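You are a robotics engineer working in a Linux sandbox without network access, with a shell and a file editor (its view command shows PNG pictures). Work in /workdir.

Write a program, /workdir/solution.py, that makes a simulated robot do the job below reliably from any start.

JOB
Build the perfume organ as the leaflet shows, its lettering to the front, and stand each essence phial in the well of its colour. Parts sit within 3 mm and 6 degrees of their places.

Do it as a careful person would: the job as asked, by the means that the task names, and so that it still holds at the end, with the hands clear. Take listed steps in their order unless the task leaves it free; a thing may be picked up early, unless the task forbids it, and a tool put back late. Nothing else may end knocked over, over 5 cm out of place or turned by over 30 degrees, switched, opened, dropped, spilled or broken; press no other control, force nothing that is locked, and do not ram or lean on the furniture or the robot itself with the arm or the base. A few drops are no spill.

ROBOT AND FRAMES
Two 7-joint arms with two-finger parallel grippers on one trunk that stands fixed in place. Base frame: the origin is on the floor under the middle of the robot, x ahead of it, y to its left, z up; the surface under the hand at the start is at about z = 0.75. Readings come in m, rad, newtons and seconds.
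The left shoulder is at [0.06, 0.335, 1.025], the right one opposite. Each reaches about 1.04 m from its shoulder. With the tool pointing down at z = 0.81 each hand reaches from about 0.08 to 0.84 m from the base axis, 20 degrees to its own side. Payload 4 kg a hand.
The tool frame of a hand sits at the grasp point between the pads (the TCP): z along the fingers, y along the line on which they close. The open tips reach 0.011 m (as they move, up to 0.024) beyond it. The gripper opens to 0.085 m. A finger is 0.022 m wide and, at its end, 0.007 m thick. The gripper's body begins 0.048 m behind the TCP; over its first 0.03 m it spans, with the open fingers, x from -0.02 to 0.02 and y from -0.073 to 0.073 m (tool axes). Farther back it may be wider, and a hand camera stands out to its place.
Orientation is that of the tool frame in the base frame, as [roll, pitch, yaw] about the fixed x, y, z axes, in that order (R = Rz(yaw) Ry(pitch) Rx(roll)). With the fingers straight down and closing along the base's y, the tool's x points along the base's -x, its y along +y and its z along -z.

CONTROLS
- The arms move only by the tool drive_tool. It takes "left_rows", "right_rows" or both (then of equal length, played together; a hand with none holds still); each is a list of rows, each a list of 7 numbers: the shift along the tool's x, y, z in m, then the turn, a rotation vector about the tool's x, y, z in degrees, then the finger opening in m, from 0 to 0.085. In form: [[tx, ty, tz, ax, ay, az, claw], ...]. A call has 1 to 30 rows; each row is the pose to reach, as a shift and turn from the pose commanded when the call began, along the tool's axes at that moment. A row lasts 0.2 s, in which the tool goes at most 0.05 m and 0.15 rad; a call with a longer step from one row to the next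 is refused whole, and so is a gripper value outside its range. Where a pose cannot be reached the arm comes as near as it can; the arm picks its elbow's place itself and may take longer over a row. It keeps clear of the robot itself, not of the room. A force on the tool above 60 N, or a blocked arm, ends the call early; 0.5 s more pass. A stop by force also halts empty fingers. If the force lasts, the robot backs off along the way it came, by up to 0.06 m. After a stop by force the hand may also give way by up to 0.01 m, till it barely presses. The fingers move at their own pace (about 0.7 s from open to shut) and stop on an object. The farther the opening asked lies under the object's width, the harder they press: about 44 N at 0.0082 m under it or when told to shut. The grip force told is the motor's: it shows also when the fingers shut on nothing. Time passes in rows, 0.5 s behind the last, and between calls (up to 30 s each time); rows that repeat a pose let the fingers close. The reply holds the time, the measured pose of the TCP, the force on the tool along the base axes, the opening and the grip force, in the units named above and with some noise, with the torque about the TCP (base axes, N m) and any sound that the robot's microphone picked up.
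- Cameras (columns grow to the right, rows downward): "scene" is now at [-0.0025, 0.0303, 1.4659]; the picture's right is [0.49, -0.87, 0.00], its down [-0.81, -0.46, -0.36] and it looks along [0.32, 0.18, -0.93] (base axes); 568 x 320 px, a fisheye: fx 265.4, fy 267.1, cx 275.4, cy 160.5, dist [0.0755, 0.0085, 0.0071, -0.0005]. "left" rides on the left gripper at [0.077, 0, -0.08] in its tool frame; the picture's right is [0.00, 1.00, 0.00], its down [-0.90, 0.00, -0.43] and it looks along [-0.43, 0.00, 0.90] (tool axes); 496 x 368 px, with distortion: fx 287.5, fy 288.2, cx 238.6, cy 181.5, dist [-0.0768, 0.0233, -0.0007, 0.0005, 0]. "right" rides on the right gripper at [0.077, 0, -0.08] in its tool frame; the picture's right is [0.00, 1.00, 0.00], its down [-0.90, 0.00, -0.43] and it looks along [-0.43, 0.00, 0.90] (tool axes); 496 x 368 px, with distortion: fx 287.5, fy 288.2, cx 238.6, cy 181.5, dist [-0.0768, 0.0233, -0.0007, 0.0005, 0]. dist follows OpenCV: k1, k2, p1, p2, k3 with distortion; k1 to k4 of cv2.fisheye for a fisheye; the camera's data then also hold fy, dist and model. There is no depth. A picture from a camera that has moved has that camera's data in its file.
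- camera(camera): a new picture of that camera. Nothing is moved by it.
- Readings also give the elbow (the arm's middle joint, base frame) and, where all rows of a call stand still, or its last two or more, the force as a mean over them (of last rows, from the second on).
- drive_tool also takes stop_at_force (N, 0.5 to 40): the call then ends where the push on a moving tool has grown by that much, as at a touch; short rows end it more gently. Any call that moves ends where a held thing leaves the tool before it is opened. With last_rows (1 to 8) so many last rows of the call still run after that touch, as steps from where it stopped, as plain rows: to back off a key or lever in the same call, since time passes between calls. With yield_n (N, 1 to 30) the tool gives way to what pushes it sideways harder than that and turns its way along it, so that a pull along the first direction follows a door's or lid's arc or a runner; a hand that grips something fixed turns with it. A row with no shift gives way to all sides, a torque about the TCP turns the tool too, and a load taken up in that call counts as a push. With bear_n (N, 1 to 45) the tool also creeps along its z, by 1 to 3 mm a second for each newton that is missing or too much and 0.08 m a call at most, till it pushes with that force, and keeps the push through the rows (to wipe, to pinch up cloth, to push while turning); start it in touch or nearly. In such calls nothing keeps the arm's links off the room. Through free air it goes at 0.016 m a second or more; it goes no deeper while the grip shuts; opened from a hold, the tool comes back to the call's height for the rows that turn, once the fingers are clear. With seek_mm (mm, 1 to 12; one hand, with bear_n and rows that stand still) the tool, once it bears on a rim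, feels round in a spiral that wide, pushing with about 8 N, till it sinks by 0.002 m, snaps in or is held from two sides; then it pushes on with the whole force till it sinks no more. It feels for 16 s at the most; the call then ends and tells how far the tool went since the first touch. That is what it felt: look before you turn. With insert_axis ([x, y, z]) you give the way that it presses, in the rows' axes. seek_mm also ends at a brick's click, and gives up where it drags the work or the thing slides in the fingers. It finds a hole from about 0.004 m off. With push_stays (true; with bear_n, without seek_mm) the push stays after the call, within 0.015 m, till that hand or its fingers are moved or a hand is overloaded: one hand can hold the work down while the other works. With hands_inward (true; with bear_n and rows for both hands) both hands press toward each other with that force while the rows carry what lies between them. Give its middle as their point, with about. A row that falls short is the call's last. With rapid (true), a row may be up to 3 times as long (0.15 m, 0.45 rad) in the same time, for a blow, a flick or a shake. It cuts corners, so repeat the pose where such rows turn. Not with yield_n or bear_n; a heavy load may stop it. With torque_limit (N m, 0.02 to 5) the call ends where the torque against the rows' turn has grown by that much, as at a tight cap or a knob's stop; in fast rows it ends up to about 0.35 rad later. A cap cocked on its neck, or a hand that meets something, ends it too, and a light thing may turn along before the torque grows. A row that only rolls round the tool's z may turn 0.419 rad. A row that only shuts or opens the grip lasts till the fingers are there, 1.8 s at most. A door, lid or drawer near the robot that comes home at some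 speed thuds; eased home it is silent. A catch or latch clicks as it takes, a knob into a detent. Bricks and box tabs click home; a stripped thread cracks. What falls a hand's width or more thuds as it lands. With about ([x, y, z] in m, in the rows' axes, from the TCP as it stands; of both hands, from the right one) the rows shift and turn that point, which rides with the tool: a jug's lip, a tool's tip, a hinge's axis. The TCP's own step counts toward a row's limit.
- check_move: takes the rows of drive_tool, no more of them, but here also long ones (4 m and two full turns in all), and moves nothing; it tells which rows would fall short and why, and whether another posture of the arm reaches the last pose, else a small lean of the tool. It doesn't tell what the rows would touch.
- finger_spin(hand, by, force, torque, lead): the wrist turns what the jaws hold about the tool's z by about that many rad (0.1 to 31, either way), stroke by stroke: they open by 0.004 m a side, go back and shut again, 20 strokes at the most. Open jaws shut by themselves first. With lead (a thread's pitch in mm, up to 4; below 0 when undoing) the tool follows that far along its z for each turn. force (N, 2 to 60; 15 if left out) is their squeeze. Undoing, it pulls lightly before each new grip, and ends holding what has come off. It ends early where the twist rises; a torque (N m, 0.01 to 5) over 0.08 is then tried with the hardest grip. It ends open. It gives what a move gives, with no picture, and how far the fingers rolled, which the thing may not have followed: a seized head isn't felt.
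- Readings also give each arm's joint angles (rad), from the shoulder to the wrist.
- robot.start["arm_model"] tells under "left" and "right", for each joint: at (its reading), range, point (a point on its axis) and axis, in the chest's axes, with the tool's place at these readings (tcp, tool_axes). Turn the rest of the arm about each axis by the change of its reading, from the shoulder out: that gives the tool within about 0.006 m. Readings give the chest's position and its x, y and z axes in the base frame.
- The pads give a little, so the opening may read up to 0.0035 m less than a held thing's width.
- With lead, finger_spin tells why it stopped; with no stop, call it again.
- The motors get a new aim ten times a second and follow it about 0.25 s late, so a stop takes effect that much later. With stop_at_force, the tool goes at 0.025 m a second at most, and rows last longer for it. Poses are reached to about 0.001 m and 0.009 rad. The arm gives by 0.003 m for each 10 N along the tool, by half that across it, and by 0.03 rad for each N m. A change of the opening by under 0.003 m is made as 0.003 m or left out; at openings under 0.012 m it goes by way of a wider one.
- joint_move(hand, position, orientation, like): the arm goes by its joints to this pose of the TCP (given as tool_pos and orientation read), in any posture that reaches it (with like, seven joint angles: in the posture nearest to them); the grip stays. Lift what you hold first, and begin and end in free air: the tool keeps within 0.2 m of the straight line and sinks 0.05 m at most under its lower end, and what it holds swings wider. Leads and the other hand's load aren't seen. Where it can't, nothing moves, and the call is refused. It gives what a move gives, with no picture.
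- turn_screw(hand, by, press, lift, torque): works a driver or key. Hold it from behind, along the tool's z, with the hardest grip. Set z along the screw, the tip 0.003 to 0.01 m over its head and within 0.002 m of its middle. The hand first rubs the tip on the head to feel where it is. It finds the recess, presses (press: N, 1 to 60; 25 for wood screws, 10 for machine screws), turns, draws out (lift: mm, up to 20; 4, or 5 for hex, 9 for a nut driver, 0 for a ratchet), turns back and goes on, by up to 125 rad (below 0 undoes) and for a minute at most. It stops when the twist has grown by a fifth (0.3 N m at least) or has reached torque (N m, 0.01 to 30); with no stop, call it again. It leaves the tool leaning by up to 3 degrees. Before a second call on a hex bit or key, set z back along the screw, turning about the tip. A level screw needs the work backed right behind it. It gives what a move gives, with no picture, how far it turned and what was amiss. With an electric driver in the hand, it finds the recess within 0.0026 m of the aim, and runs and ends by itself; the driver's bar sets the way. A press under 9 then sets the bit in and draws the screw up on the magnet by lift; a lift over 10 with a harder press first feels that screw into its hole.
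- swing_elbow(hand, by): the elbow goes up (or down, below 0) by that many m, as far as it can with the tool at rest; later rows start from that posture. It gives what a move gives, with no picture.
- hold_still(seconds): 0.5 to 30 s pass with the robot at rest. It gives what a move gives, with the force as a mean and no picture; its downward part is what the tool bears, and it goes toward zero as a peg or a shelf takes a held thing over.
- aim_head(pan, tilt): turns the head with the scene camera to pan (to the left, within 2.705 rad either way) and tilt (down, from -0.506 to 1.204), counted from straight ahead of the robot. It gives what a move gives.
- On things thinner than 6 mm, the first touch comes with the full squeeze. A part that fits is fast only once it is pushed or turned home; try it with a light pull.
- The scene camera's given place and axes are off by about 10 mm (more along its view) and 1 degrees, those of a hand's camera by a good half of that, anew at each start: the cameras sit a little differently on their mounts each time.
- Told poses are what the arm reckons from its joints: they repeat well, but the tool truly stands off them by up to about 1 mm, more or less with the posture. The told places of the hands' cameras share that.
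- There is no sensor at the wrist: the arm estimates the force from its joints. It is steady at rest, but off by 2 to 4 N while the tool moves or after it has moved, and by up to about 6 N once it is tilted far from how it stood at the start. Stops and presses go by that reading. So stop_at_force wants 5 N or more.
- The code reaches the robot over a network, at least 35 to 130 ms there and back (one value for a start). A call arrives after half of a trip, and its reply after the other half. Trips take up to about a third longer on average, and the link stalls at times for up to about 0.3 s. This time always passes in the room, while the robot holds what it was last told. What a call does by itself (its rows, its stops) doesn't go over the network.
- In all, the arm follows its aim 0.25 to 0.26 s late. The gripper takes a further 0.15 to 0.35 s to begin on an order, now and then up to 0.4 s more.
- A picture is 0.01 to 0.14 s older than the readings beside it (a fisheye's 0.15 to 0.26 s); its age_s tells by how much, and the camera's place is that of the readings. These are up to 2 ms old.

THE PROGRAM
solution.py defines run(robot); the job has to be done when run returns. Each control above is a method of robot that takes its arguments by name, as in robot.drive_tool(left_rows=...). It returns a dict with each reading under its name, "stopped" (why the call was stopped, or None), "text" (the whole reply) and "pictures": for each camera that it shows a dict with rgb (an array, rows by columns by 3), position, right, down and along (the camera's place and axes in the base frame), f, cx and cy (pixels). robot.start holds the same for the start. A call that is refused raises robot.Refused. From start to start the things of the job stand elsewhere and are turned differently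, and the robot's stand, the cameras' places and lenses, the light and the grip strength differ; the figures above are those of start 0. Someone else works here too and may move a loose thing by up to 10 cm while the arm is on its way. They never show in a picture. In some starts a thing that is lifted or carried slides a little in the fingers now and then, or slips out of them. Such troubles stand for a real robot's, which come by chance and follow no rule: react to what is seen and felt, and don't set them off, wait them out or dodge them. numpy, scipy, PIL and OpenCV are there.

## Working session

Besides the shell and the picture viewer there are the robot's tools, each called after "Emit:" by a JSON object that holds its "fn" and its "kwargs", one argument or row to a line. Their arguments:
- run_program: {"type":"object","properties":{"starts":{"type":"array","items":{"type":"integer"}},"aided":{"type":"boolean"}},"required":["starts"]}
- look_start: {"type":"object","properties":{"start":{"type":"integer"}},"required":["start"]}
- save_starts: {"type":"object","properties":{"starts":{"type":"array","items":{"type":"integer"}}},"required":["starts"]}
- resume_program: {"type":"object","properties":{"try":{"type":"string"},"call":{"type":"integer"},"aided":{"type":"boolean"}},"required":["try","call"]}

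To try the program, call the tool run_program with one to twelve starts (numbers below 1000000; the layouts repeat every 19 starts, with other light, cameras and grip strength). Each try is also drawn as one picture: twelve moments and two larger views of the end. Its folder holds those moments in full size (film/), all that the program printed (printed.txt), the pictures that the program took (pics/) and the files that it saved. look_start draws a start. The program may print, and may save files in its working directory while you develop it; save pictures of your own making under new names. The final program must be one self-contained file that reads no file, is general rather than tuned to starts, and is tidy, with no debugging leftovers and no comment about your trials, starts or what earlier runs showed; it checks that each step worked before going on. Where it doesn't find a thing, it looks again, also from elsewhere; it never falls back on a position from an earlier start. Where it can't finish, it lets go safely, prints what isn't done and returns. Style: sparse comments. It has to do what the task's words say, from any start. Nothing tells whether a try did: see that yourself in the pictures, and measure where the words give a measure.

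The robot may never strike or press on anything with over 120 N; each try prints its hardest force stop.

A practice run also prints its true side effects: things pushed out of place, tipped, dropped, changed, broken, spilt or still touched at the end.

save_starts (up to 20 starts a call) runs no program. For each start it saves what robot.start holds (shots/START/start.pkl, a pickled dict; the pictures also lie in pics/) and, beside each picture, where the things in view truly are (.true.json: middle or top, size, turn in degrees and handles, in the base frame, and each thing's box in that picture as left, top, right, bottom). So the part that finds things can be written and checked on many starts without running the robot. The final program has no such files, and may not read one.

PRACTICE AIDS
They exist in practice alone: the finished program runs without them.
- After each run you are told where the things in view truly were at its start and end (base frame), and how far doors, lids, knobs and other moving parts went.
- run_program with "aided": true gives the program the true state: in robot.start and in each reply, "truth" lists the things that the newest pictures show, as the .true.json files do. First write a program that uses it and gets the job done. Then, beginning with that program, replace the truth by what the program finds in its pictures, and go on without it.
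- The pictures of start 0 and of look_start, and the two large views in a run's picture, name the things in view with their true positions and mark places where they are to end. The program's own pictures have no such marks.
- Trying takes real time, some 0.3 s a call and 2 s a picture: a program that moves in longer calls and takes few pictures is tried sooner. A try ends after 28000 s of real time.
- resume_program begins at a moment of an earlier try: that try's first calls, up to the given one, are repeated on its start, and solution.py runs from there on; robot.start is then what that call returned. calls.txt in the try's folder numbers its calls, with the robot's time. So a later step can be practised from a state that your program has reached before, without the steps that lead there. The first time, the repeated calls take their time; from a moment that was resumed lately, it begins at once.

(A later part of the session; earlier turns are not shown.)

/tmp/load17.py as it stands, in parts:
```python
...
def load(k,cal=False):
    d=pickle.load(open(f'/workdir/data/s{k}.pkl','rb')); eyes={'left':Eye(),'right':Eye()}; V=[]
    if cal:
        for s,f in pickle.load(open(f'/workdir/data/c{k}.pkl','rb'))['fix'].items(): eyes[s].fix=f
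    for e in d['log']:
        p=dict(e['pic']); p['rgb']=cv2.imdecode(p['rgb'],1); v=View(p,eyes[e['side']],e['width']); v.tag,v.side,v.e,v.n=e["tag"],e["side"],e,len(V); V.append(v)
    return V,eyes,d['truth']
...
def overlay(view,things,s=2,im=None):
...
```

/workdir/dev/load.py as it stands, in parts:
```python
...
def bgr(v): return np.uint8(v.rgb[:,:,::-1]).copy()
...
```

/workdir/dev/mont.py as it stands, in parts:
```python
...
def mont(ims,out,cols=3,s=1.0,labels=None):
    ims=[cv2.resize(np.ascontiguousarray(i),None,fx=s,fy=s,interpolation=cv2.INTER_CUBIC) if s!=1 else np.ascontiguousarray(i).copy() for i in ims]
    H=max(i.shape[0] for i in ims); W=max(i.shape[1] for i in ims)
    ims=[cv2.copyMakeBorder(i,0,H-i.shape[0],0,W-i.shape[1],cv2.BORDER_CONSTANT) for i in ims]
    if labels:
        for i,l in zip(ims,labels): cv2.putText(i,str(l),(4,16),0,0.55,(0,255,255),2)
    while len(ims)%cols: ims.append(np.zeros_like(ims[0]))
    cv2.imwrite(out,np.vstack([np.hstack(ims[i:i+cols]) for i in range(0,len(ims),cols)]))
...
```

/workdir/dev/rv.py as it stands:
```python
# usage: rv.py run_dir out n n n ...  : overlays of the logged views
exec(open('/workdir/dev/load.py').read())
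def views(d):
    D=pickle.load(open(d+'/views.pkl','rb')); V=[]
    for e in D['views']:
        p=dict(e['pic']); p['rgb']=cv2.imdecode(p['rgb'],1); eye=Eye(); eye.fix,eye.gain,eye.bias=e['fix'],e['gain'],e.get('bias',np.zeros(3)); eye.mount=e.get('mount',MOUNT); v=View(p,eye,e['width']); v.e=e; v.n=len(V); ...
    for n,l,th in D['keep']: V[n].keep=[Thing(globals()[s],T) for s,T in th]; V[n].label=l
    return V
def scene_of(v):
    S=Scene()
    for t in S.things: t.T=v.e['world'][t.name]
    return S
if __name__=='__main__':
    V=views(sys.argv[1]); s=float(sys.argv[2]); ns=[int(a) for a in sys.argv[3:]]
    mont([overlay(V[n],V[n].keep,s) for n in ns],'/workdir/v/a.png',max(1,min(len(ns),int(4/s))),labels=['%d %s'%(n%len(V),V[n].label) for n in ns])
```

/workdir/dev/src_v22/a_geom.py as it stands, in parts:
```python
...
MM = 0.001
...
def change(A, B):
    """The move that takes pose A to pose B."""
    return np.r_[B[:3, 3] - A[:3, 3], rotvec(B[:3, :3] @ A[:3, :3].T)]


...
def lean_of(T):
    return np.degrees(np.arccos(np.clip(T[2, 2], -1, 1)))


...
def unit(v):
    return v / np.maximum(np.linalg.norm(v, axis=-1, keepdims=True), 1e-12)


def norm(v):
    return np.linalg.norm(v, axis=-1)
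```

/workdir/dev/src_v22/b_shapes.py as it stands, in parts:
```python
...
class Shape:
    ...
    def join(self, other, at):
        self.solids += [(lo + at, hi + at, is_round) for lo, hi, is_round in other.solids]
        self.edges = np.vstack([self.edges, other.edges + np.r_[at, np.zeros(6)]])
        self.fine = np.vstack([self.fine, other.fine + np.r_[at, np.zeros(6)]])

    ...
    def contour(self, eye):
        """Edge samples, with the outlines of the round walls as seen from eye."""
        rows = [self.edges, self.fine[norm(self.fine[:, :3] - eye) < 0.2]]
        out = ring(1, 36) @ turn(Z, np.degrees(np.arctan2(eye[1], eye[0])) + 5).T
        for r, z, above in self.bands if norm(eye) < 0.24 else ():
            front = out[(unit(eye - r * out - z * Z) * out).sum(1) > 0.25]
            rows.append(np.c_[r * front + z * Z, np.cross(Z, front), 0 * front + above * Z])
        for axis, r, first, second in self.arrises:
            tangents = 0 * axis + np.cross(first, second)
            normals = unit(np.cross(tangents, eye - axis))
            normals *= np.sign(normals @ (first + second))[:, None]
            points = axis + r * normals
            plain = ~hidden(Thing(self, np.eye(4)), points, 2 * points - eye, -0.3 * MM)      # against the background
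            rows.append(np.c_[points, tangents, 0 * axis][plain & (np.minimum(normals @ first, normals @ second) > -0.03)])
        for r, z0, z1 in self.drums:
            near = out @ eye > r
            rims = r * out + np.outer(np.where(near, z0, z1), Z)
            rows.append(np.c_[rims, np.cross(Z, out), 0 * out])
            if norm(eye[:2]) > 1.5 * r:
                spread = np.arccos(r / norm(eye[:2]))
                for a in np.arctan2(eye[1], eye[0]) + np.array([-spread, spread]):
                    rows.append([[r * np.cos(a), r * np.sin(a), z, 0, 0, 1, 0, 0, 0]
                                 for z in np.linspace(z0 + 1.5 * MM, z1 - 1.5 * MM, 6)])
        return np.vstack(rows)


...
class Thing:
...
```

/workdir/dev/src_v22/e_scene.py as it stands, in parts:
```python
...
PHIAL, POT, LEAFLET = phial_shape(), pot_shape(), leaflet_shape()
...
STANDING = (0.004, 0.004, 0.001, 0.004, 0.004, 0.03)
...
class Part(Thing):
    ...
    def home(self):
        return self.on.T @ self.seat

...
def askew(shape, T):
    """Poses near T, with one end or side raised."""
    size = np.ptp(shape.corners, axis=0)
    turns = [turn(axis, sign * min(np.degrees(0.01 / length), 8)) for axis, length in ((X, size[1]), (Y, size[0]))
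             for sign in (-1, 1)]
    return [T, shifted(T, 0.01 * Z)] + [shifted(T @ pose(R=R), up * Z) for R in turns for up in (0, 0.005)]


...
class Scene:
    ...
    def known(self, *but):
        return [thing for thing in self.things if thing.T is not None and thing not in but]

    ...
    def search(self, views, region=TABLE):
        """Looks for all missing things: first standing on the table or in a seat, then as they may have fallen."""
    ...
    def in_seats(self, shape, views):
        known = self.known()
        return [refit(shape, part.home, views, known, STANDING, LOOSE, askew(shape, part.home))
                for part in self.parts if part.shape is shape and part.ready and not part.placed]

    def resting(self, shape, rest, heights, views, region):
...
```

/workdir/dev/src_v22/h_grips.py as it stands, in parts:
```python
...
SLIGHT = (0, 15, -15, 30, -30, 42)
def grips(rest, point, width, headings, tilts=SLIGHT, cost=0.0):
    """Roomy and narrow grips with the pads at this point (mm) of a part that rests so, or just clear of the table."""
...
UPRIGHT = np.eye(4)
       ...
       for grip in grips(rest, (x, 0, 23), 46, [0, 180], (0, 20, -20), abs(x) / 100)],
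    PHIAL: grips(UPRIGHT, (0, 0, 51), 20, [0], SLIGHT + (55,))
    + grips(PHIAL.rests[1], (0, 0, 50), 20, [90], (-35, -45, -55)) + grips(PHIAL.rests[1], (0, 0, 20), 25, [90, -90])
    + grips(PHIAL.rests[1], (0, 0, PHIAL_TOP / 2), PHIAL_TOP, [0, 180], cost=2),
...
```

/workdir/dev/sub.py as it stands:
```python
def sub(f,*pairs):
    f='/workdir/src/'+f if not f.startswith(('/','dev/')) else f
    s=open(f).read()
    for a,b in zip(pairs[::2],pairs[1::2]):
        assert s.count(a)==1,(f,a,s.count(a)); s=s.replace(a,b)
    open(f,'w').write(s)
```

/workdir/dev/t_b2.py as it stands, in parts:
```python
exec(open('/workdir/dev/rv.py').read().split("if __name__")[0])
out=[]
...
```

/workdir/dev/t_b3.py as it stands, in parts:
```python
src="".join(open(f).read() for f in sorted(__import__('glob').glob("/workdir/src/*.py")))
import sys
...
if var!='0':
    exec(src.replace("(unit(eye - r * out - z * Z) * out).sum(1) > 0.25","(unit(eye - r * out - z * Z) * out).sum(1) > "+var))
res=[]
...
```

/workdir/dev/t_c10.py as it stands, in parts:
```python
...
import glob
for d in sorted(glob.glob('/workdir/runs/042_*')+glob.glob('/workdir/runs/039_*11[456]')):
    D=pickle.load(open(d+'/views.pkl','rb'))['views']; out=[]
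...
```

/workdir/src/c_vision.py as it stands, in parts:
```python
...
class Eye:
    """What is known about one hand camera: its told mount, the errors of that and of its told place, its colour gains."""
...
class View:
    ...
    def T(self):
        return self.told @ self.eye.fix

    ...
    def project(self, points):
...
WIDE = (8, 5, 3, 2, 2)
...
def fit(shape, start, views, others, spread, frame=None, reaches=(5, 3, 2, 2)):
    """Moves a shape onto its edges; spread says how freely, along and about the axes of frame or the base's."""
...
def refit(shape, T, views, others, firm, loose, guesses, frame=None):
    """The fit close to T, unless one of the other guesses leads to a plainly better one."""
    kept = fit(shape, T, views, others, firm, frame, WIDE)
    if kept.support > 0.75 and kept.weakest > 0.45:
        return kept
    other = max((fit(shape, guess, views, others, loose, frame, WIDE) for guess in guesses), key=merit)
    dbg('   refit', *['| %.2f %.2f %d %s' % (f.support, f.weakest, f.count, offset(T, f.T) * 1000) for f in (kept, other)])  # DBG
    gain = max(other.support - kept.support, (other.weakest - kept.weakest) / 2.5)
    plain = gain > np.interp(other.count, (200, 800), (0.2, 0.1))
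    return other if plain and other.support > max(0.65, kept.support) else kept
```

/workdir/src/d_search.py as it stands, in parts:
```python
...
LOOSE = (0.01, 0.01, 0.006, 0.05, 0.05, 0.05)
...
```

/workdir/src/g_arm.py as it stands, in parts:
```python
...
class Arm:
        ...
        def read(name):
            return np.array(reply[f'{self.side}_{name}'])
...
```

```bash
cd /workdir && (python3 dev/t_b3.py 0.12 15 > /tmp/a0 &  python3 dev/t_b3.py 0.17 15 > /tmp/b0; wait); cat /tmp/a0 /tmp/b0;  python3 dev/t_b3.py 0 0
```

```text
103 117 pink phial   kept 0.67 0.66  82 [-0.2 -0.2 -0.1] | 0.70 0.67  86 [-1.9  2.1  7.3]
103 129 brown phial  kept 0.72 0.68  84 [ 0.  -0.3  1. ] | 0.72 0.68  84 [ 0.1 -0.4  1.7]
107 130 brown phial  kept 0.74 0.60  79 [ 0.1 -0.4  3.2] | 0.73 0.66  80 [-0.3 -0.1  9.8]
113 122 blue phial   kept 0.58 0.53  86 [ 1.5 -1.4 11.2] | 0.83 0.67  90 [-2.6  1.  94.9]
117 141 grey phial   kept 0.72 0.65  82 [-0.3  0.2 -0.9] | 0.72 0.65  82 [-0.4  0.4 -0.1]
119 109 pink phial   kept 0.72 0.61  78 [-0.2  0.3  0.4] | 0.75 0.65  83 [-1.6  2.   8.4]
119 121 brown phial  kept 0.72 0.51  80 [ 0.4 -0.7  4.3] | 0.72 0.52  80 [ 0.2 -0.6  8.8]
121 141 black phial  kept 0.72 0.70  79 [ 0.2 -0.5  2.4] | 0.74 0.73  79 [-0.  -0.4  5.5]
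122 110 pink phial   kept 0.63 0.57  77 [-0.1  0.6 -2.2] | 0.78 0.76  61 [   3.8   -1.1 -115.7]
124 131 brown phial  kept 0.73 0.60  79 [ 0.  -0.2  1.9] | 0.71 0.62  80 [-0.4  0.1  9.1]
128 109 pink phial   kept 0.73 0.66  83 [-0.1  0.1  1.9] | 0.73 0.69  85 [-1.1  0.9 11.7]
136 112 pink phial   kept 0.72 0.71  77 [ 0.3 -0.4  3. ] | 0.73 0.72  79 [-0.3 -0.  11.4]
136 142 grey phial   kept 0.71 0.66  76 [-0.5  0.7 -3.3] | 0.71 0.66  76 [-0.6  0.8 -5.4]
140 110 pink phial   kept 0.62 0.57  82 [-0.1  0.   0.9] | 0.67 0.64  82 [-1.5  1.7 10.9]
140 122 brown phial  kept 0.74 0.72  81 [ 0.2 -0.3  3.4] | 0.72 0.70  82 [-0.2 -0.  10.6]
0.12 75 [0.58 0.72 0.8  0.85]
103 117 pink phial   kept 0.68 0.67  78 [-0.2 -0.2 -0.1] | 0.70 0.67  82 [-2.6  2.9 11.5]
103 129 brown phial  kept 0.73 0.67  80 [ 0.  -0.3  1.1] | 0.73 0.67  80 [-0.1 -0.2  3.4]
103 135 black phial  kept 0.73 0.64  79 [ 0.  -0.2  1.1] | 0.74 0.71  79 [ 0.1 -0.4  1.3]
113 122 blue phial   kept 0.63 0.57  82 [ 1.5 -1.4 11.2] | 0.83 0.65  88 [-2.6  1.  94.9]
117 141 grey phial   kept 0.75 0.68  74 [-0.3  0.2 -1. ] | 0.75 0.68  74 [-0.4  0.4 -0.5]
119 109 pink phial   kept 0.74 0.61  70 [-0.2  0.3  0.3] | 0.76 0.65  76 [-1.7  2.2  9. ]
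119 121 brown phial  kept 0.75 0.51  71 [ 0.3 -0.7  4. ] | 0.73 0.50  73 [ 0.3 -0.7  6.8]
121 100 teal phial   kept 0.73 0.69  65 [-0.2  1.2 -4.2] | 0.76 0.72  65 [-0.2  1.4 -9. ]
121 135 brown phial  kept 0.74 0.70  74 [-0.  -0.4  1.9] | 0.74 0.70  74 [-0.1 -0.4  4.4]
121 141 black phial  kept 0.72 0.68  73 [ 0.2 -0.5  2.6] | 0.73 0.71  74 [-0.2 -0.2  7.4]
122 110 pink phial   kept 0.59 0.53  74 [-0.1  0.7 -2.2] | 0.94 0.83  36 [   3.3   -0.6 -115.6]
124 131 brown phial  kept 0.71 0.56  73 [ 0.  -0.3  1.9] | 0.72 0.62  73 [-0.3  0.   7.5]
128 109 pink phial   kept 0.73 0.65  77 [-0.1  0.1  1.6] | 0.74 0.69  80 [-1.5  1.3 14.5]
129 117 pink phial   kept 0.71 0.66  82 [-0.2 -0.1  0.1] | 0.67 0.66  82 [-2.3  2.6 10.1]
129 129 brown phial  kept 0.74 0.71  80 [-0.1 -0.   0.7] | 0.75 0.71  80 [-0.7  0.5  7. ]
132 128 black phial  kept 0.74 0.51  71 [ 0.7 -0.7  5.1] | 0.74 0.52  71 [ 0.7 -0.9  8.7]
136 112 pink phial   kept 0.74 0.72  68 [ 0.3 -0.3  2.7] | 0.75 0.74  68 [-0.2 -0.1  9.5]
136 142 grey phial   kept 0.73 0.67  68 [-0.5  0.7 -3.5] | 0.73 0.67  68 [-0.7  0.9 -4.6]
140 110 pink phial   kept 0.67 0.59  72 [-0.1  0.   0.7] | 0.72 0.68  74 [-1.3  1.5  8.8]
140 122 brown phial  kept 0.74 0.72  72 [ 0.2 -0.3  3.5] | 0.72 0.71  74 [-0.2 -0.1  9.8]
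0.17 75 [0.59 0.73 0.79 0.86]
102  94 white phial  kept 0.72 0.67  86 [ 0.1 -0.2 -0.4] | 0.71 0.67  85 [ 0.3 -0.4 -2.2]
102 148 grey phial   kept 0.72 0.77  85 [ 1.8  1.5 -3.2] | 0.90 0.88  85 [-0.1  5.3  0. ]
103  93 white phial  kept 0.75 0.68  87 [ 0.   0.1 -1.2] | 0.75 0.68  87 [ 0.1  0.1 -2.5]
104  94 white phial  kept 0.69 0.68  87 [ 0.1 -0.3 -0.8] | 0.70 0.68  87 [ 0.6 -0.8 -5.7]
105  88 white phial  kept 0.72 0.68  88 [ 0.2  0.  -1.9] | 0.71 0.67  87 [ 0.4 -0.1 -6. ]
106  85 white phial  kept 0.63 0.47  87 [ 0.  -0.1 -0.9] | 0.64 0.48  87 [ 0.2 -0.3 -3.3]
106 121 brown phial  kept 0.73 0.74  88 [-0.1 -0.3  1. ] | 0.76 0.76  88 [-0.3 -0.1  4.5]
107  94 white phial  kept 0.74 0.68  88 [ 0.1 -0.2 -0.7] | 0.74 0.68  88 [ 0.4 -0.6 -4.3]
111 123 white phial  kept 0.74 0.68  85 [ 0.2 -0.1 -1. ] | 0.74 0.68  85 [ 0.4 -0.4 -4.3]
111 129 orange phial kept 0.74 0.56  86 [ 2.7  2.2 -3.7] | 0.89 0.65  87 [-0.1  8.5 -3.6]
112 117 white phial  kept 0.72 0.66  87 [ 0.3 -0.4 -0.6] | 0.72 0.67  87 [ 0.8 -0.8 -5.5]
113  92 white phial  kept 0.71 0.68  88 [-0.1 -0.2 -0.7] | 0.72 0.68  87 [ 0.  -0.2 -1.7]
113 128 brown phial  kept 0.74 0.65  90 [ 0.1 -0.5  1.3] | 0.74 0.65  90 [-0.2 -0.3  5.9]
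114 124 white phial  kept 0.70 0.67  92 [ 0.2 -0.2 -1.5] | 0.70 0.66  92 [ 0.6 -0.4 -6.8]
115  89 white phial  kept 0.67 0.64  87 [ 0.  -0.7 -0. ] | 0.67 0.64  87 [ 0.4 -1.1 -3.1]
115 137 teal phial   kept 0.29 0.28  85 [-0.6 -0.3 -1.7] | 0.72 0.49  91 [  0.8  12.4 -41. ]
116  86 white phial  kept 0.69 0.66  86 [-0.2 -0.4  0. ] | 0.69 0.66  86 [-0.1 -0.5 -0.6]
116 148 grey phial   kept 0.23 0.24  81 [-1.   0.2 -3.3] | 0.74 0.67  82 [  0.4  11.1 -26.4]
117  87 white phial  kept 0.73 0.69  87 [ 0.1 -0.5  0.4] | 0.72 0.68  87 [ 0.2 -0.6  0.2]
118 103 green phial  kept 0.65 0.55  84 [ 1.6  1.6 -1.3] | 0.84 0.72  85 [-0.9  6.1  8.2]
118 109 white phial  kept 0.74 0.69  88 [ 0.  -0.1 -0.6] | 0.74 0.69  88 [ 0.1 -0.2 -1.8]
118 145 brown phial  kept 0.71 0.52  87 [ 0.1 -0.2  0.6] | 0.76 0.65  87 [-0.1 -0.1  4.2]
119  85 white phial  kept 0.70 0.65  87 [-0.   0.1 -1.1] | 0.70 0.65  87 [ 0.   0.1 -2.3]
120  85 white phial  kept 0.69 0.67  88 [ 0.  -0.3 -0.3] | 0.69 0.67  88 [ 0.1 -0.4 -1.5]
122  86 white phial  kept 0.74 0.68  87 [ 0.1 -0.6 -0.8] | 0.74 0.68  88 [ 0.9 -1.5 -9.2]
123  85 white phial  kept 0.62 0.55  89 [ 0.3 -0.3  0. ] | 0.62 0.58  88 [ 0.8 -0.9 -5. ]
124  95 white phial  kept 0.70 0.63  87 [-0.1 -0.3 -1.4] | 0.71 0.65  87 [ 0.1 -0.5 -5.5]
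125 127 white phial  kept 0.68 0.65  86 [-0.1 -0.1 -2.2] | 0.68 0.65  85 [ 0.3 -0.5 -8.4]
126 131 white phial  kept 0.71 0.66  86 [ 0.1 -0.3  0.6] | 0.72 0.66  87 [ 0.  -0.3  2.2]
130  93 white phial  kept 0.74 0.67  85 [ 0.  -0.3 -1.6] | 0.74 0.67  86 [ 0.3 -0.5 -5.7]
131  85 white phial  kept 0.67 0.63  88 [ 0.4 -0.8  0.2] | 0.70 0.65  86 [ 1.  -1.4 -5.5]
132  86 white phial  kept 0.71 0.66  88 [ 0.  -0.4 -0.3] | 0.71 0.66  87 [ 0.2 -0.6 -2.5]
134  86 white phial  kept 0.68 0.63  84 [-0.  -0.2 -0.2] | 0.69 0.63  84 [-0.1 -0.2  0.1]
134  98 red phial    kept 0.40 0.28  84 [-0.7 -0.3  1. ] | 0.91 0.75  88 [ 0.2 13.  -8. ]
136  88 white phial  kept 0.72 0.68  88 [ 0.1 -0.2  0.2] | 0.72 0.68  88 [ 0.2 -0.3 -0.3]
137 101 white phial  kept 0.71 0.66  84 [ 0.1  0.3 -1.9] | 0.71 0.66  84 [ 0.2  0.3 -3.8]
138 107 white phial  kept 0.71 0.65  83 [-0.4 -0.2 -1.7] | 0.71 0.65  83 [-0.3 -0.2 -3.4]
139  86 white phial  kept 0.68 0.65  92 [-0.  -0.1 -1.4] | 0.69 0.65  92 [ 0.  -0.1 -2.9]
140  86 white phial  kept 0.74 0.68  86 [ 0.2  0.2 -1.1] | 0.74 0.68  86 [ 0.4  0.  -4.2]
0 315 [0.23 0.74 0.89 0.94]
```

```bash
cd /workdir && cat > dev/t_b4.py <<'E'
src="".join(open(f).read() for f in sorted(__import__('glob').glob("/workdir/src/*.py")))
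import sys
exec(open('/workdir/dev/rv.py').read().split("if __name__")[0])
var=sys.argv[1]
exec(src.replace("(unit(eye - r * out - z * Z) * out).sum(1) > 0.25","(unit(eye - r * out - z * Z) * out).sum(1) > "+var))
res=[]
for d in sorted(glob.glob('/workdir/runs/042_*')):
    if d.endswith('135'): continue
    D=pickle.load(open(d+'/views.pkl','rb')); import collections; cnt=collections.Counter(n for n,l,th in D['keep'])
    for n,l,th in D['keep']:
        if not l.endswith('phial') or cnt[n]>1: continue
        e=D['views'][n]
        p=dict(e['pic']); p['rgb']=cv2.imdecode(p['rgb'],1); eye=Eye(); eye.fix,eye.gain,eye.bias=e['fix'],e['gain'],e['bias']; v=View(p,eye,e['width']); v.e=e
        S=scene_of(v); part=[p for p in S.parts if p.name==l][0]
        if part.T is None or lean_of(part.T)>2: continue
        f=refit(PHIAL,part.T,[v],S.known(part),STANDING,LOOSE,askew(PHIAL,part.T))
        ch=change(part.T,f.T)*1000; res.append((f.support,f.weakest,norm(ch[:2]),abs(ch[2])))
        if f.support<.55 or norm(ch[3:5])>25 or norm(ch[:3])>2.5: print(d[-3:],n,l,'%.2f %.2f %d'%(f.support,f.weakest,f.count),ch.round(1))
print(var,len(res)); print(np.percentile(res,[2,10,50,90,98],axis=0).T)
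E
(python3 dev/t_b4.py 0.25 > /tmp/a0 &  python3 dev/t_b4.py 0.12 > /tmp/b0; wait); cat /tmp/a0 /tmp/b0
```

```text
138 109 white phial 0.96 0.95 60 [  2.8  -1.1   1.5  -9.3 -98.3  -0.5]
138 157 black phial 0.23 0.23 72 [-2.2  0.3 -0.1  0.  -0.3 -0. ]
140 137 black phial 0.10 0.01 72 [-2.9 -2.1  0.   0.1 -0.1  0. ]
0.25 536
[[0.68 0.75 0.86 0.93 0.96]
 [0.55 0.66 0.81 0.89 0.92]
 [0.03 0.12 0.35 0.85 1.28]
 [0.01 0.05 0.29 0.68 0.93]]
130 95 white phial 0.92 0.86 94 [  3.9  -0.2   0.3   8.9 -97.9   0.1]
132 88 white phial 0.90 0.88 92 [   3.5   -1.     3.    -2.3 -117.2   -0.4]
133 87 white phial 0.92 0.87 94 [   4.4   -0.6    2.6   -0.5 -129.4   -0.3]
134 88 white phial 0.97 0.97 92 [ -3.6   1.2   2.9  22.2 116.1  -0.7]
136 90 white phial 0.90 0.88 94 [ -0.6   3.6   2.2 118.1  -4.8   0.2]
136 139 grey phial 0.79 0.76 62 [ -3.3  -4.2   2.3 -85.8  85.3   8.4]
137 103 white phial 0.92 0.90 94 [   3.8   -0.2    1.5   -7.8 -108.8    0.1]
138 109 white phial 0.88 0.86 94 [  2.9  -1.   -0.4  -7.3 -84.4   0. ]
138 157 black phial 0.23 0.23 72 [-2.2  0.3 -0.1  0.  -0.3 -0. ]
140 137 black phial 0.10 0.01 72 [-2.9 -2.1  0.   0.1 -0.1  0. ]
0.12 536
[[0.67 0.74 0.85 0.91 0.94]
 [0.58 0.67 0.81 0.87 0.9 ]
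 [0.05 0.12 0.35 0.82 1.54]
 [0.01 0.05 0.3  0.72 1.11]]
```

```bash
cd /workdir && (python3 dev/t_b4.py "1.2 * norm(eye - z * Z)" > /tmp/a0 &  python3 dev/t_b3.py "1.2 * norm(eye - z * Z)" 15 > /tmp/b0; wait); cat /tmp/a0 /tmp/b0; cat > dev/t_b5.py <<'E'
exec(open('/workdir/dev/rv.py').read().split("if __name__")[0])
ims=[]
for d,n in (('042_start138',109),('042_start132',88)):
    V=views('/workdir/runs/'+d); v=V[n]; S=scene_of(v); part=[p for p in S.parts if p.name==v.label][0]
    kept=fit(PHIAL,part.T,[v],S.known(part),STANDING,None,WIDE)
    other=max((fit(PHIAL,T,[v],S.known(part),LOOSE,None,WIDE) for T in askew(PHIAL,part.T)),key=merit)
    u,w=v.project(part.middle).astype(int); print(norm(v.T[:3,3]-part.T[:3,3]))
    crop=lambda im:im[(w-35)*7:(w+35)*7,(u-35)*7:(u+35)*7]
    g=cv2.resize(bgr(v),None,fx=7,fy=7,interpolation=cv2.INTER_CUBIC)
    ims+=[crop(g),crop(overlay(v,[Thing(PHIAL,kept.T)],7,g.copy())),crop(overlay(v,[Thing(PHIAL,other.T)],7,g.copy()))]
mont(ims,'/workdir/v/a.png',3)
E
python3 dev/t_b5.py
```

```text
138 109 white phial 0.96 0.94 60 [  2.8  -1.1   1.5  -9.  -98.2  -0.5]
138 157 black phial 0.23 0.23 72 [-2.2  0.3 -0.1  0.  -0.3 -0. ]
140 137 black phial 0.10 0.01 72 [-2.9 -2.1  0.   0.1 -0.1  0. ]
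1.2 * norm(eye - z * Z) 536
[[0.67 0.74 0.85 0.92 0.95]
 [0.55 0.66 0.8  0.89 0.92]
 [0.03 0.12 0.35 0.83 1.25]
 [0.02 0.05 0.28 0.68 0.93]]
103 117 pink phial   kept 0.68 0.67  74 [-0.2 -0.2 -0.1] | 0.70 0.68  75 [-1.3  1.3  3.8]
103 129 brown phial  kept 0.73 0.66  76 [-0.  -0.2  0.8] | 0.73 0.67  76 [-0.2 -0.1  3.5]
103 135 black phial  kept 0.73 0.66  75 [ 0.  -0.2  1. ] | 0.72 0.61  75 [-0.3 -0.   4.7]
113 122 blue phial   kept 0.62 0.57  82 [ 1.4 -1.4 11.1] | 0.83 0.65  86 [-2.6  1.  94.9]
117 141 grey phial   kept 0.75 0.66  74 [-0.3  0.2 -1.2] | 0.75 0.66  74 [-0.4  0.3 -1. ]
119 109 pink phial   kept 0.73 0.60  71 [-0.3  0.3  0.3] | 0.78 0.68  75 [-1.8  2.3  9.7]
119 121 brown phial  kept 0.74 0.50  72 [ 0.4 -0.7  4.2] | 0.74 0.51  72 [ 0.2 -0.6  8.2]
119 127 black phial  kept 0.75 0.68  70 [ 0.5 -0.7  4.2] | 0.73 0.61  70 [ 0.9 -1.2  3.8]
121 100 teal phial   kept 0.73 0.69  63 [-0.2  1.2 -4.6] | 0.77 0.73  63 [-0.3  1.6 -8.7]
121 141 black phial  kept 0.70 0.67  72 [ 0.2 -0.5  2.5] | 0.71 0.70  72 [ 0.2 -0.6  3.6]
122 110 pink phial   kept 0.59 0.53  68 [-0.1  0.7 -2.3] | 0.94 0.83  36 [   3.4   -0.7 -116.3]
124 131 brown phial  kept 0.74 0.57  69 [ 0.  -0.3  2. ] | 0.73 0.62  71 [-0.3  0.   7.2]
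128 109 pink phial   kept 0.73 0.65  74 [-0.1  0.1  1.4] | 0.75 0.69  76 [-1.4  1.3 13.6]
129 117 pink phial   kept 0.74 0.70  78 [-0.2 -0.1  0.1] | 0.66 0.66  80 [-2.3  2.6  9.7]
129 129 brown phial  kept 0.73 0.71  78 [-0.1  0.   0.6] | 0.74 0.71  78 [-0.7  0.5  7.1]
132 128 black phial  kept 0.71 0.49  68 [ 0.6 -0.7  5. ] | 0.72 0.50  67 [ 0.6 -0.9  9.2]
136 112 pink phial   kept 0.74 0.72  68 [ 0.3 -0.4  2.7] | 0.75 0.74  70 [-0.3  0.  10.7]
138 155 black phial  kept 0.73 0.69  56 [ 0.6 -0.3  5.1] | 0.94 0.93  44 [  -6.2   12.2 -330.3]
140 110 pink phial   kept 0.69 0.61  66 [-0.1  0.   0.4] | 0.74 0.67  68 [-1.2  1.4  7.1]
140 128 black phial  kept 0.74 0.73  67 [ 0.3 -0.7  3.7] | 0.74 0.73  67 [ 0.5 -1.1  5.4]
1.2 * norm(eye - z * Z) 75 [0.59 0.73 0.79 0.85]
0.22483430929716186
0.23575978049462573
```

View /workdir/v/a.png

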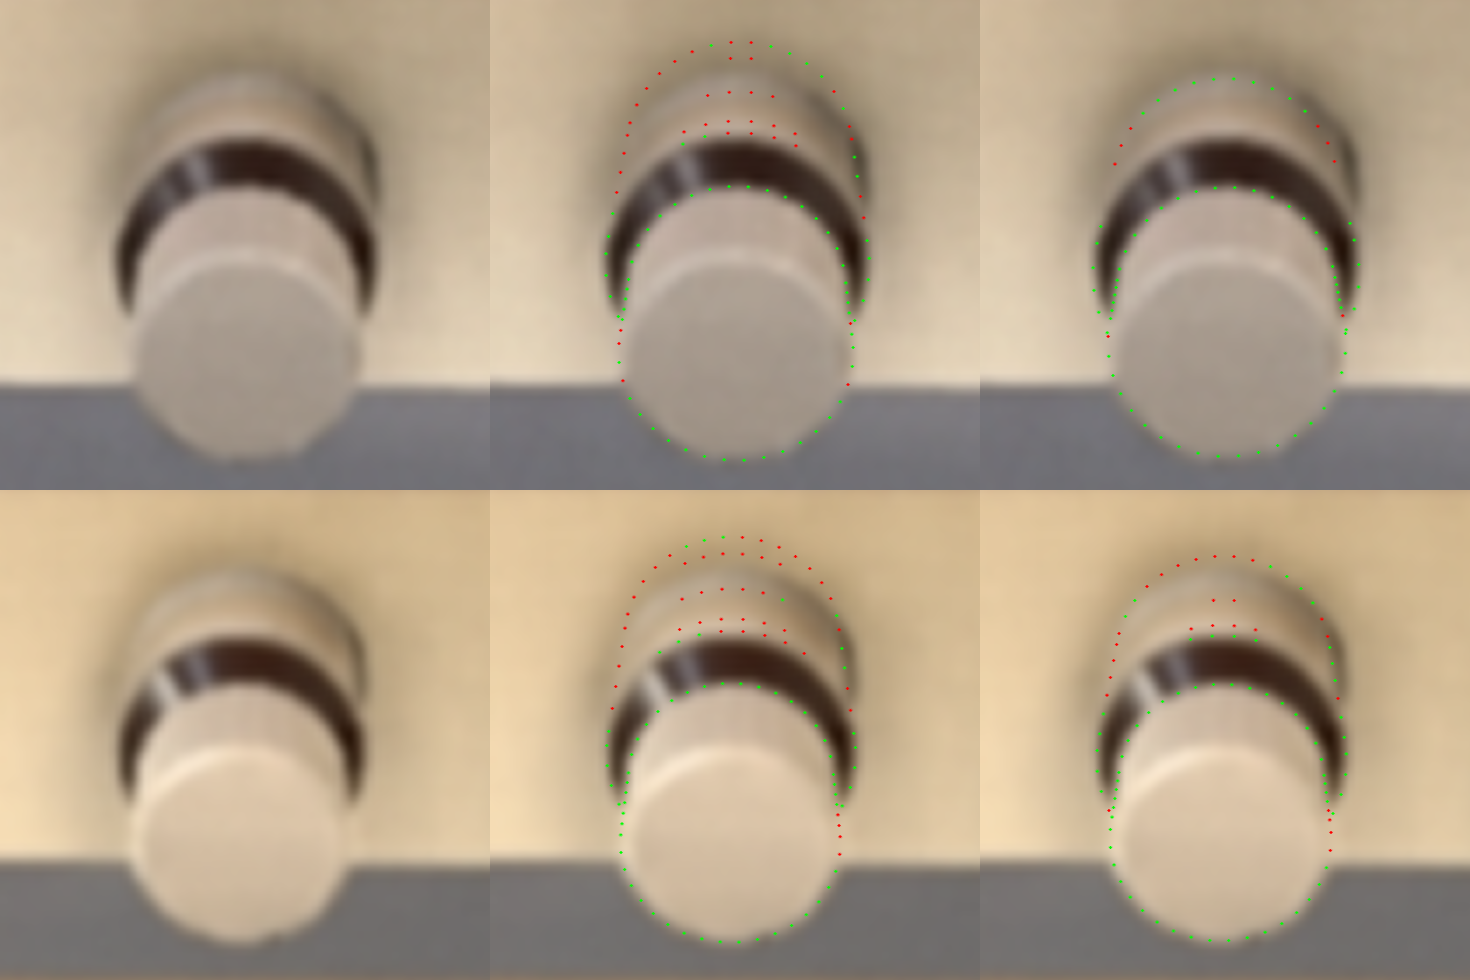

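```bash
cd /workdir && cat > /tmp/e.py <<'E'
exec(open('/workdir/dev/sub.py').read())
sub('b_shapes.py',
'''        for r, z, above in self.bands if norm(eye) < 0.24 else ():
            front = out[(unit(eye - r * out - z * Z) * out).sum(1) > 0.25]
''','''        grazing = np.interp(norm(eye), (0.17, 0.22), (0.12, 0.25))
        for r, z, above in self.bands if norm(eye) < 0.24 else ():
            front = out[(unit(eye - r * out - z * Z) * out).sum(1) > grazing]
''')
sub('h_grips.py',
'''    PHIAL: grips(UPRIGHT, (0, 0, 51), 20, [0], SLIGHT + (55,))
''','''    # With the fingers tipped back, the camera looks straight down on a phial and makes out little of it.
    PHIAL: grips(UPRIGHT, (0, 0, 51), 20, [0], (0, 15, 30, 42, 55)) + grips(UPRIGHT, (0, 0, 51), 20, [0], (-15, -30), 1.5)
''')
E
python3 /tmp/e.py; python3 dev/t_b3.py 0 15 | tail -30; python3 dev/t_b4.py 0.25 | tail; grep -n -B1 -A14 "^crest" runs/042_start137/log.txt | cut -c1-140 | head -40; dev/sum.sh 042_start129 130 30;  dev/sum.sh 042_start130 130 30
```

```text
103 117 pink phial   kept 0.67 0.66  80 [-0.1 -0.2 -0.1] | 0.72 0.71  81 [-1.2  1.3  3.9]
103 129 brown phial  kept 0.72 0.66  82 [ 0.  -0.3  1. ] | 0.72 0.66  82 [ 0.1 -0.4  1.4]
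103 135 black phial  kept 0.73 0.63  81 [ 0.  -0.2  1.2] | 0.74 0.71  81 [ 0.1 -0.3  1.9]
113 122 blue phial   kept 0.58 0.53  86 [ 1.5 -1.4 11.2] | 0.83 0.67  90 [-2.6  1.  94.8]
117 141 grey phial   kept 0.72 0.65  82 [-0.3  0.2 -0.9] | 0.72 0.65  82 [-0.4  0.4 -0.1]
119 109 pink phial   kept 0.72 0.61  78 [-0.2  0.3  0.4] | 0.75 0.65  83 [-1.6  2.   8.4]
119 121 brown phial  kept 0.72 0.51  80 [ 0.4 -0.7  4.3] | 0.72 0.52  80 [ 0.2 -0.6  8.8]
121 141 black phial  kept 0.72 0.70  79 [ 0.2 -0.5  2.4] | 0.74 0.73  79 [-0.  -0.4  5.5]
122 110 pink phial   kept 0.60 0.55  76 [-0.1  0.7 -2.3] | 0.91 0.86  45 [   4.4   -1.8 -122.2]
124 131 brown phial  kept 0.73 0.60  79 [ 0.  -0.2  1.9] | 0.71 0.62  80 [-0.4  0.1  8.6]
128 109 pink phial   kept 0.73 0.66  81 [-0.1  0.1  1.7] | 0.76 0.70  83 [-1.5  1.3 14.6]
129 117 pink phial   kept 0.74 0.70  85 [-0.2 -0.1  0.3] | 0.69 0.69  86 [-1.5  1.5  8. ]
136 112 pink phial   kept 0.72 0.71  77 [ 0.3 -0.4  3. ] | 0.73 0.72  79 [-0.3 -0.  11.4]
136 142 grey phial   kept 0.71 0.66  76 [-0.5  0.7 -3.3] | 0.71 0.66  76 [-0.6  0.8 -5.4]
140 110 pink phial   kept 0.64 0.56  74 [-0.1  0.   0.8] | 0.70 0.68  71 [-2.4  2.8 13.7]
140 122 brown phial  kept 0.73 0.71  75 [ 0.3 -0.4  3.4] | 0.74 0.71  78 [-0.1 -0.1  9.2]
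0 75 [0.58 0.72 0.8  0.85]
138 109 white phial 0.96 0.95 60 [  2.8  -1.1   1.5  -9.3 -98.3  -0.5]
138 157 black phial 0.23 0.23 72 [-2.2  0.3 -0.1  0.  -0.3 -0. ]
140 137 black phial 0.10 0.01 72 [-2.9 -2.1  0.   0.1 -0.1  0. ]
0.25 536
[[0.67 0.74 0.85 0.92 0.94]
 [0.56 0.67 0.81 0.88 0.92]
 [0.04 0.12 0.35 0.84 1.28]
 [0.01 0.05 0.29 0.68 0.93]]
98-  confirm cream tier [62] 0.99 0.97 222 hue 0.1 [-0.5  0.2  0.   1.   0.1 -2.5]
99:crest left 2.4 right 1.3 call 181
100-  confirm crest [63] 0.94 1.00 111 hue 0.0 [-0.3  0.3 -0.1 -0.2  1.  -1.3]
101-  confirm crest [64] 0.93 1.00 94 hue 0.0 [ 0.4  0.1  0.  -0.7 -0.5 -0.9]
102-TROUBLE 189 ('the fingers meet something at the crest',) None
103-  confirm crest [65, 66, 67, 68, 69, 70] 0.81 0.88 1229 hue 0.0 [ 0.2 -0.1  0.2  0.6 -0.7  2. ]
104:crest left 8.8 right 0.9 call 201
105-  confirm crest [71] 0.92 0.97 138 hue 0.0 [ 0.1 -0.1 -0.1 -0.4 -1.2 -0.4]
106-  confirm crest [72] 0.91 0.97 124 hue 0.0 [-0.   0.1 -0.   0.2  2.1  1.1]
107-  confirm crest [73] 0.91 0.98 100 hue 0.0 [-0.2  0.  -0.1 -1.  -0.1 -1.5]
108- grip 46.9 [-0.8  2.  -0.8]
109- hand 74 0.94 0.90 69 [-0.9  0.1 -0.2 -5.9 -5.8  0.2]
110-  confirm crest [75] 0.85 0.77 140 hue 6.0 [-0.6 -2.6 -1.3  0.3 -1.6 32.3]
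111-  confirm crest [76] 0.77 0.59 123 hue 6.0 [-0.4 -0.6  1.3 -0.4  0.3 -5.1]
112-   refit | 0.72 0.68 108 [ 0.1  0.5  1.7 -6.9 -4.8 -3. ] | 0.81 0.52 107 [ -0.    0.   -0.2 -33.7  -2.6   1.1]
113-  confirm crest [77] 0.72 0.68 108 hue 6.0 [-0.1 -0.9  1.6 -4.7 -2.7 -7.1]
114- grip 12.5 [-2.9  3.5 -0.3]
115-   refit | 0.72 0.68 75 [-0.   0.  -0.7  0.5  1.1 -1. ] | 0.79 0.77 112 [   2.4   -0.1  -15.7   -0.8 -142.6    0.1]
116- hand 78 0.72 0.68 75 [ 0.   0.   0.7  0.5 -1.1  1. ]
117- seat 0.96 599 [-0.2  0.4  0.  -0.5 -1.   0.5]
118-   refit | 0.71 0.63 74 [ 0.4  0.1 -0.1  0.5 -0.6 -1. ] | 0.75 0.75 83 [  2.2   0.1  -6.2   1.6 -68.3  -2.1]
== 042_start129 The perfume organ is built and filled. calls 524 sim 970.8 pics 162 real 1168 
pink tier left 3.3 call 131
TROUBLE 137 ('the pink tier is not where it was',) None
  found pink tier 1.00 hue 0.1 lean 0 [554.9 342.8 759.2]
== 042_start130 The perfume organ is built and filled. calls 510 sim 928.2 pics 162 real 1135 
cream tier left 2.0 call 151
TROUBLE 157 ('the cream tier is not where it was',) None
  found cream tier 1.00 hue 0.1 lean 0 [392.3 338.9 759.6]
```

```bash
cd /workdir && cat > /tmp/t.py <<'E'
import glob,re,numpy as np
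for f in sorted(glob.glob('/workdir/runs/03[4-9]_*/log.txt')+glob.glob('/workdir/runs/04*_*/log.txt')):
    L=open(f).read().split('\n'); cur=''
    for i,l in enumerate(L):
        if re.search(r'call \d+$',l): cur=l
        if 'refit' in l and l.count('|')==2:
            a,b=[p.replace('[',' ').replace(']',' ').split() for p in l.split('|')[1:]]
            ks,kw,kc=map(float,a[:3]); os_,ow,oc=map(float,b[:3])
            gain=max(os_-ks,(ow-kw)/2.5)
            if gain>np.interp(oc,(200,800),(.2,.1)) and os_>max(.65,ks) and os_*oc<1.15*ks*kc:
                print(f.split('/')[-2],cur[:22],'%.2f'%(os_*oc/ks/kc),l[9:125],'\n      ',L[i+1][:60])
E
python3 /tmp/t.py
```

```text
034_start62 strip pot NOTE aside l 1.11 | 0.71 0.73 23 [ 0.   0.1 -0.3 -0.6 -0.1  0. ] | 0.91 0.85 20 [ 0.1 -1.  -5.3 26.3 -0.1  0. ] 
        hand 253 0.71 0.73 23 [-0.3 -0.   0.1  0.   0.6  0.1]
035_start71  1.07 | 0.59 0.59 234 [ 0.1 -0.4 -0.8 -0.1  0.   0. ] | 0.81 0.82 182 [  0.1  -0.4 -14.1   8.7  -2.    0.1] 
         found strip pot 0.86 hue 0.4 lean 0 [383.2  24.7 749.9]
035_start72  1.12 | 0.63 0.53 230 [ 0.1  0.5 -0.4 -0.1 -0.   0. ] | 0.99 0.97 164 [   0.3   -3.3  -18.8 -141.5   -3.6    0.2] 
         found strip pot 0.92 hue 0.0 lean 0 [ 770.7 -108.   751.3]
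035_start74 white phial left 2.1 c 1.10 | 0.72 0.55 102 [ 0.3 -0.1 -0.1  0.1 -1.   0. ] | 0.94 0.91 86 [  1.2   0.    2.2   5.6 -41.9  -0. ] 
         confirm white phial [76] 0.94 0.91 86 hue 0.0 [-1.1  0.6  
035_start75 left cheek left 15.5 c 0.93 | 0.46 0.48 89 [ 0.8  4.9 -0.3 -0.1  0.1  0. ] | 0.72 0.70 53 [  0.1   1.8 -18.8   3.1  -3.1   0. ] 
         found strip pot 0.72 hue 0.4 lean 0 [263.9  47.9 752.2]
036_start101 white phial right 1.5  1.00 | 0.66 0.41 86 [-1.1 -0.7 -0.4 -0.3 -0.3 -0. ] | 0.89 0.85 64 [  2.4  -1.1   2.4 -10.6 -99.2  -0.6] 
         confirm white phial [81] 0.89 0.85 64 hue 0.0 [ -1.   -2.5
036_start97 white phial left 2.1 c 1.00 | 0.70 0.50 82 [-0.9  0.  -0.4  0.4 -0.4  0. ] | 0.90 0.85 64 [   2.8    0.5    2.7   10.7 -104.1    0.8] 
         confirm white phial [81] 0.70 0.50 82 hue 0.3 [-0.9  0.  -
036_start99  0.65 | 0.42 0.46 451 [  0.7  -0.  -10.9  -0.4   0.4   0. ] | 0.98 0.96 126 [   3.8   -0.2  -21.1   12.6 -125.8    0.8] 
         found strip pot 0.79 hue 0.2 lean 0 [ 625.3 -114.4  751.7]
039_start110 purple phial right 2.3 1.00 | 0.50 0.50 2 [-0.3  0.9 -0.  -0.  -0.  -0. ] | 1.00 1.00 1 [  -0.3    1.    -0.  -140.    -0.1    0. ] 
          refit | 0.31 0.15 51 [-3.3 -4.9  0.5  0.4 -0.1  0. ] | 0.
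039_start111  0.84 | 0.45 0.45 471 [ 0.5  1.9 -6.8 -0.6  0.2 -0. ] | 1.00 1.00 178 [  0.6   4.3 -20.9 127.3 -19.8  -1.2] 
         found strip pot 0.86 hue 0.6 lean 0 [ 603.8 -214.7  750.6]
039_start111 orange phial right 2.1 1.11 | 0.69 0.63 86 [ 0.4  0.  -0.8 -0.  -5.  -0. ] | 0.90 0.77 73 [ 2.9 -0.1 -6.8 -0.5  3.2 -0. ] 
        SLID 130 0.90 0.77 73 [-3.1 -0.1  6.8  0.5  3.2  0. ]
039_start113 crest left 1.0 call 17 1.14 | 0.86 0.00 50 [-0.2 -0.   0.5  0.2  5.   0.6] | 0.94 0.94 52 [-0.6 -0.1  2.8 -0.2 29.9  1.3] 
        SLID 68 0.94 0.94 52 [  0.8   0.1  -1.8  -0.2 -29.9  -1.3]
039_start113 crest left 1.0 call 17 1.04 | 0.94 0.00 51 [-0.6 -0.   0.4 -0.1 14.4  0.3] | 0.98 0.98 51 [-0.7 -0.1  1.1 -0.2 22.4  0.6] 
        SLID 71 0.98 0.98 51 [  0.2   0.   -0.4  -0.3 -22.4  -0.6]
039_start113 crest left 1.0 call 17 1.06 | 0.98 0.00 50 [-0.6 -0.   0.3 -0.1 13.  -0.1] | 1.00 1.00 52 [-0.6 -0.  -1.5  0.1 -8.7 -0.1] 
        hand 75 1.00 1.00 52 [-1.   0.   1.2  0.2  8.7  0.1]
039_start113 blue phial right 2.3 c 1.01 | 0.73 0.62 94 [ 0.4  0.1 -0.5  0.2 -1.5 -0. ] | 0.94 0.91 74 [   4.4   -0.1    2.4   -2.9 -105.4   -0. ] 
         confirm blue phial [120] 0.94 0.91 74 hue 1.1 [  2.1  -3.8
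039_start114  0.28 | 0.74 0.76 485 [ -0.2   0.6 -17.   -1.    0.1  -0.1] | 1.00 1.00 100 [   3.6    0.4  -21.4    6.8 -125.3    0.4] 
         found strip pot 0.84 hue 0.7 lean 0 [615.4 -60.5 751. ]
039_start116 grey phial left 1.8 ca 0.91 | 0.66 0.57 104 [ 0.7 -0.  -0.7  0.3 -0.8 -0. ] | 0.87 0.79 72 [   5.9    0.2    0.9    5.2 -121.7    8.5] 
         confirm grey phial [137] 0.87 0.79 72 hue 0.0 [ -5.    3.2
039_start118 cream tier right 2.5 c 1.09 | 0.71 0.67 1326 [ 0.1 -0.5  0.   2.1 -0.1 -0.3] | 0.85 0.89 1204 [  0.1   1.4  -1.4 179.9  -1.5   0.8] 
         confirm crest [69, 70, 71, 72, 73, 74] 0.85 0.89 1204 hue 
040_start121 orange phial right 2.5 0.15 | 0.28 0.19 24 [-1.9  7.2 -0.1 -0.3 -0.1  0. ] | 1.00 1.00 1 [  0.    0.1  -0.   -0.  139.6   0. ] 
          refit | 0.19 0.16 127 [ 2.1  4.   0.3 -0.2  0.2 -0. ] | 0
040_start122 pink phial left 2.2 ca 1.09 | 0.62 0.55 50 [ 0.  -0.1 -0.6 -0.3 -1.9  0. ] | 0.94 0.83 36 [   4.7    0.1    1.5    0.3 -115.8   -0. ] 
        SLID 110 0.94 0.83 36 [   3.3    0.1   -0.6   -0.3 -115.8  
040_start126  0.89 | 0.42 0.36 223 [ 0.9  0.3 -1.1 -0.3  0.2 -0. ] | 0.94 0.94 89 [  -0.    -4.   -21.2 -130.3    2.2   -0.1] 
        sweep for strip pot [0.4 0.3 0.8]
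040_start126  0.47 | 0.46 0.44 225 [ 0.6  0.  -1.1 -0.   0.3  0. ] | 1.00 1.00 49 [   4.2   -0.1  -21.2   -0.  -123.9   -0. ] 
       left cheek left 3.7 call 136
040_start127 left cheek right 2.6 c 1.07 | 0.68 0.23 165 [ 0.2  0.5 -0.6 -1.6 -1.3 -0. ] | 0.73 0.77 165 [  0.4  -0.3  -0.5 -12.6  -4.7  -2.4] 
         confirm left cheek [30] 0.73 0.77 165 hue 0.3 [-0.4  0.3 -
040_start128  0.83 | 0.52 0.48 463 [  0.3   0.3 -14.   -0.2   0.4  -0. ] | 0.98 0.98 204 [   3.9    0.1  -20.6   -3.2 -123.6   -0.7] 
         found strip pot 0.86 hue 0.5 lean 0 [381.7  25.6 750.8]
042_start134  0.73 | 0.43 0.49 483 [-0.3  0.5 -9.9 -0.1 -0.2 -0. ] | 0.99 0.98 154 [   4.     0.3  -22.3    6.9 -123.2    0.1] 
         found strip pot 0.86 hue 0.5 lean 0 [ 627.8 -338.2  750.1]
042_start135 blue phial right 2.3 c 1.08 | 0.65 0.48 51 [ 0.  -0.7  0.1 -0.4  1.2  0. ] | 0.94 0.82 38 [  1.7  -0.3  -0.6  -1.1 -29.7  -0.1] 
        SLID 335 0.94 0.82 38 [  0.1  -0.2   0.5   1.  -29.7   0.4]
042_start138 white phial left 2.2 c 1.01 | 0.71 0.53 80 [-1.1 -0.7 -0.6 -0.2 -0.6  0. ] | 0.96 0.95 60 [  2.7  -1.1   1.5  -9.4 -98.3  -0.5] 
         confirm white phial [109] 0.95 0.93 60 hue 0.6 [  2.7  -1.
```

```bash
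cd /workdir && cat > /tmp/e.py <<'E'
exec(open('/workdir/dev/sub.py').read())
sub('c_vision.py',
'''    plain = gain > np.interp(other.count, (200, 800), (0.2, 0.1))
    return other if plain and other.support > max(0.65, kept.support) else kept
''','''    plain = gain > np.interp(other.count, (200, 800), (0.2, 0.1)) and other.support > max(0.65, kept.support)
    return other if plain and other.support * other.count > kept.support * kept.count + 2 else kept
''')
sub('e_scene.py',
'''        return [refit(shape, part.home, views, known, STANDING, LOOSE, askew(shape, part.home))
                for part in self.parts if part.shape is shape and part.ready and not part.placed]
''','''        homes = [part.home for part in self.parts if part.shape is shape and part.ready and not part.placed]
        fits = [refit(shape, home, views, known, STANDING, LOOSE, askew(shape, home)) for home in homes]
        return [found for found, home in zip(fits, homes) if found.T[2, 3] > home[2, 3] - 6 * MM]
''')
E
python3 /tmp/e.py; dev/mk.sh dev/dbg.py; cp -r src dev/src_v23
```

```text
(no output)
```

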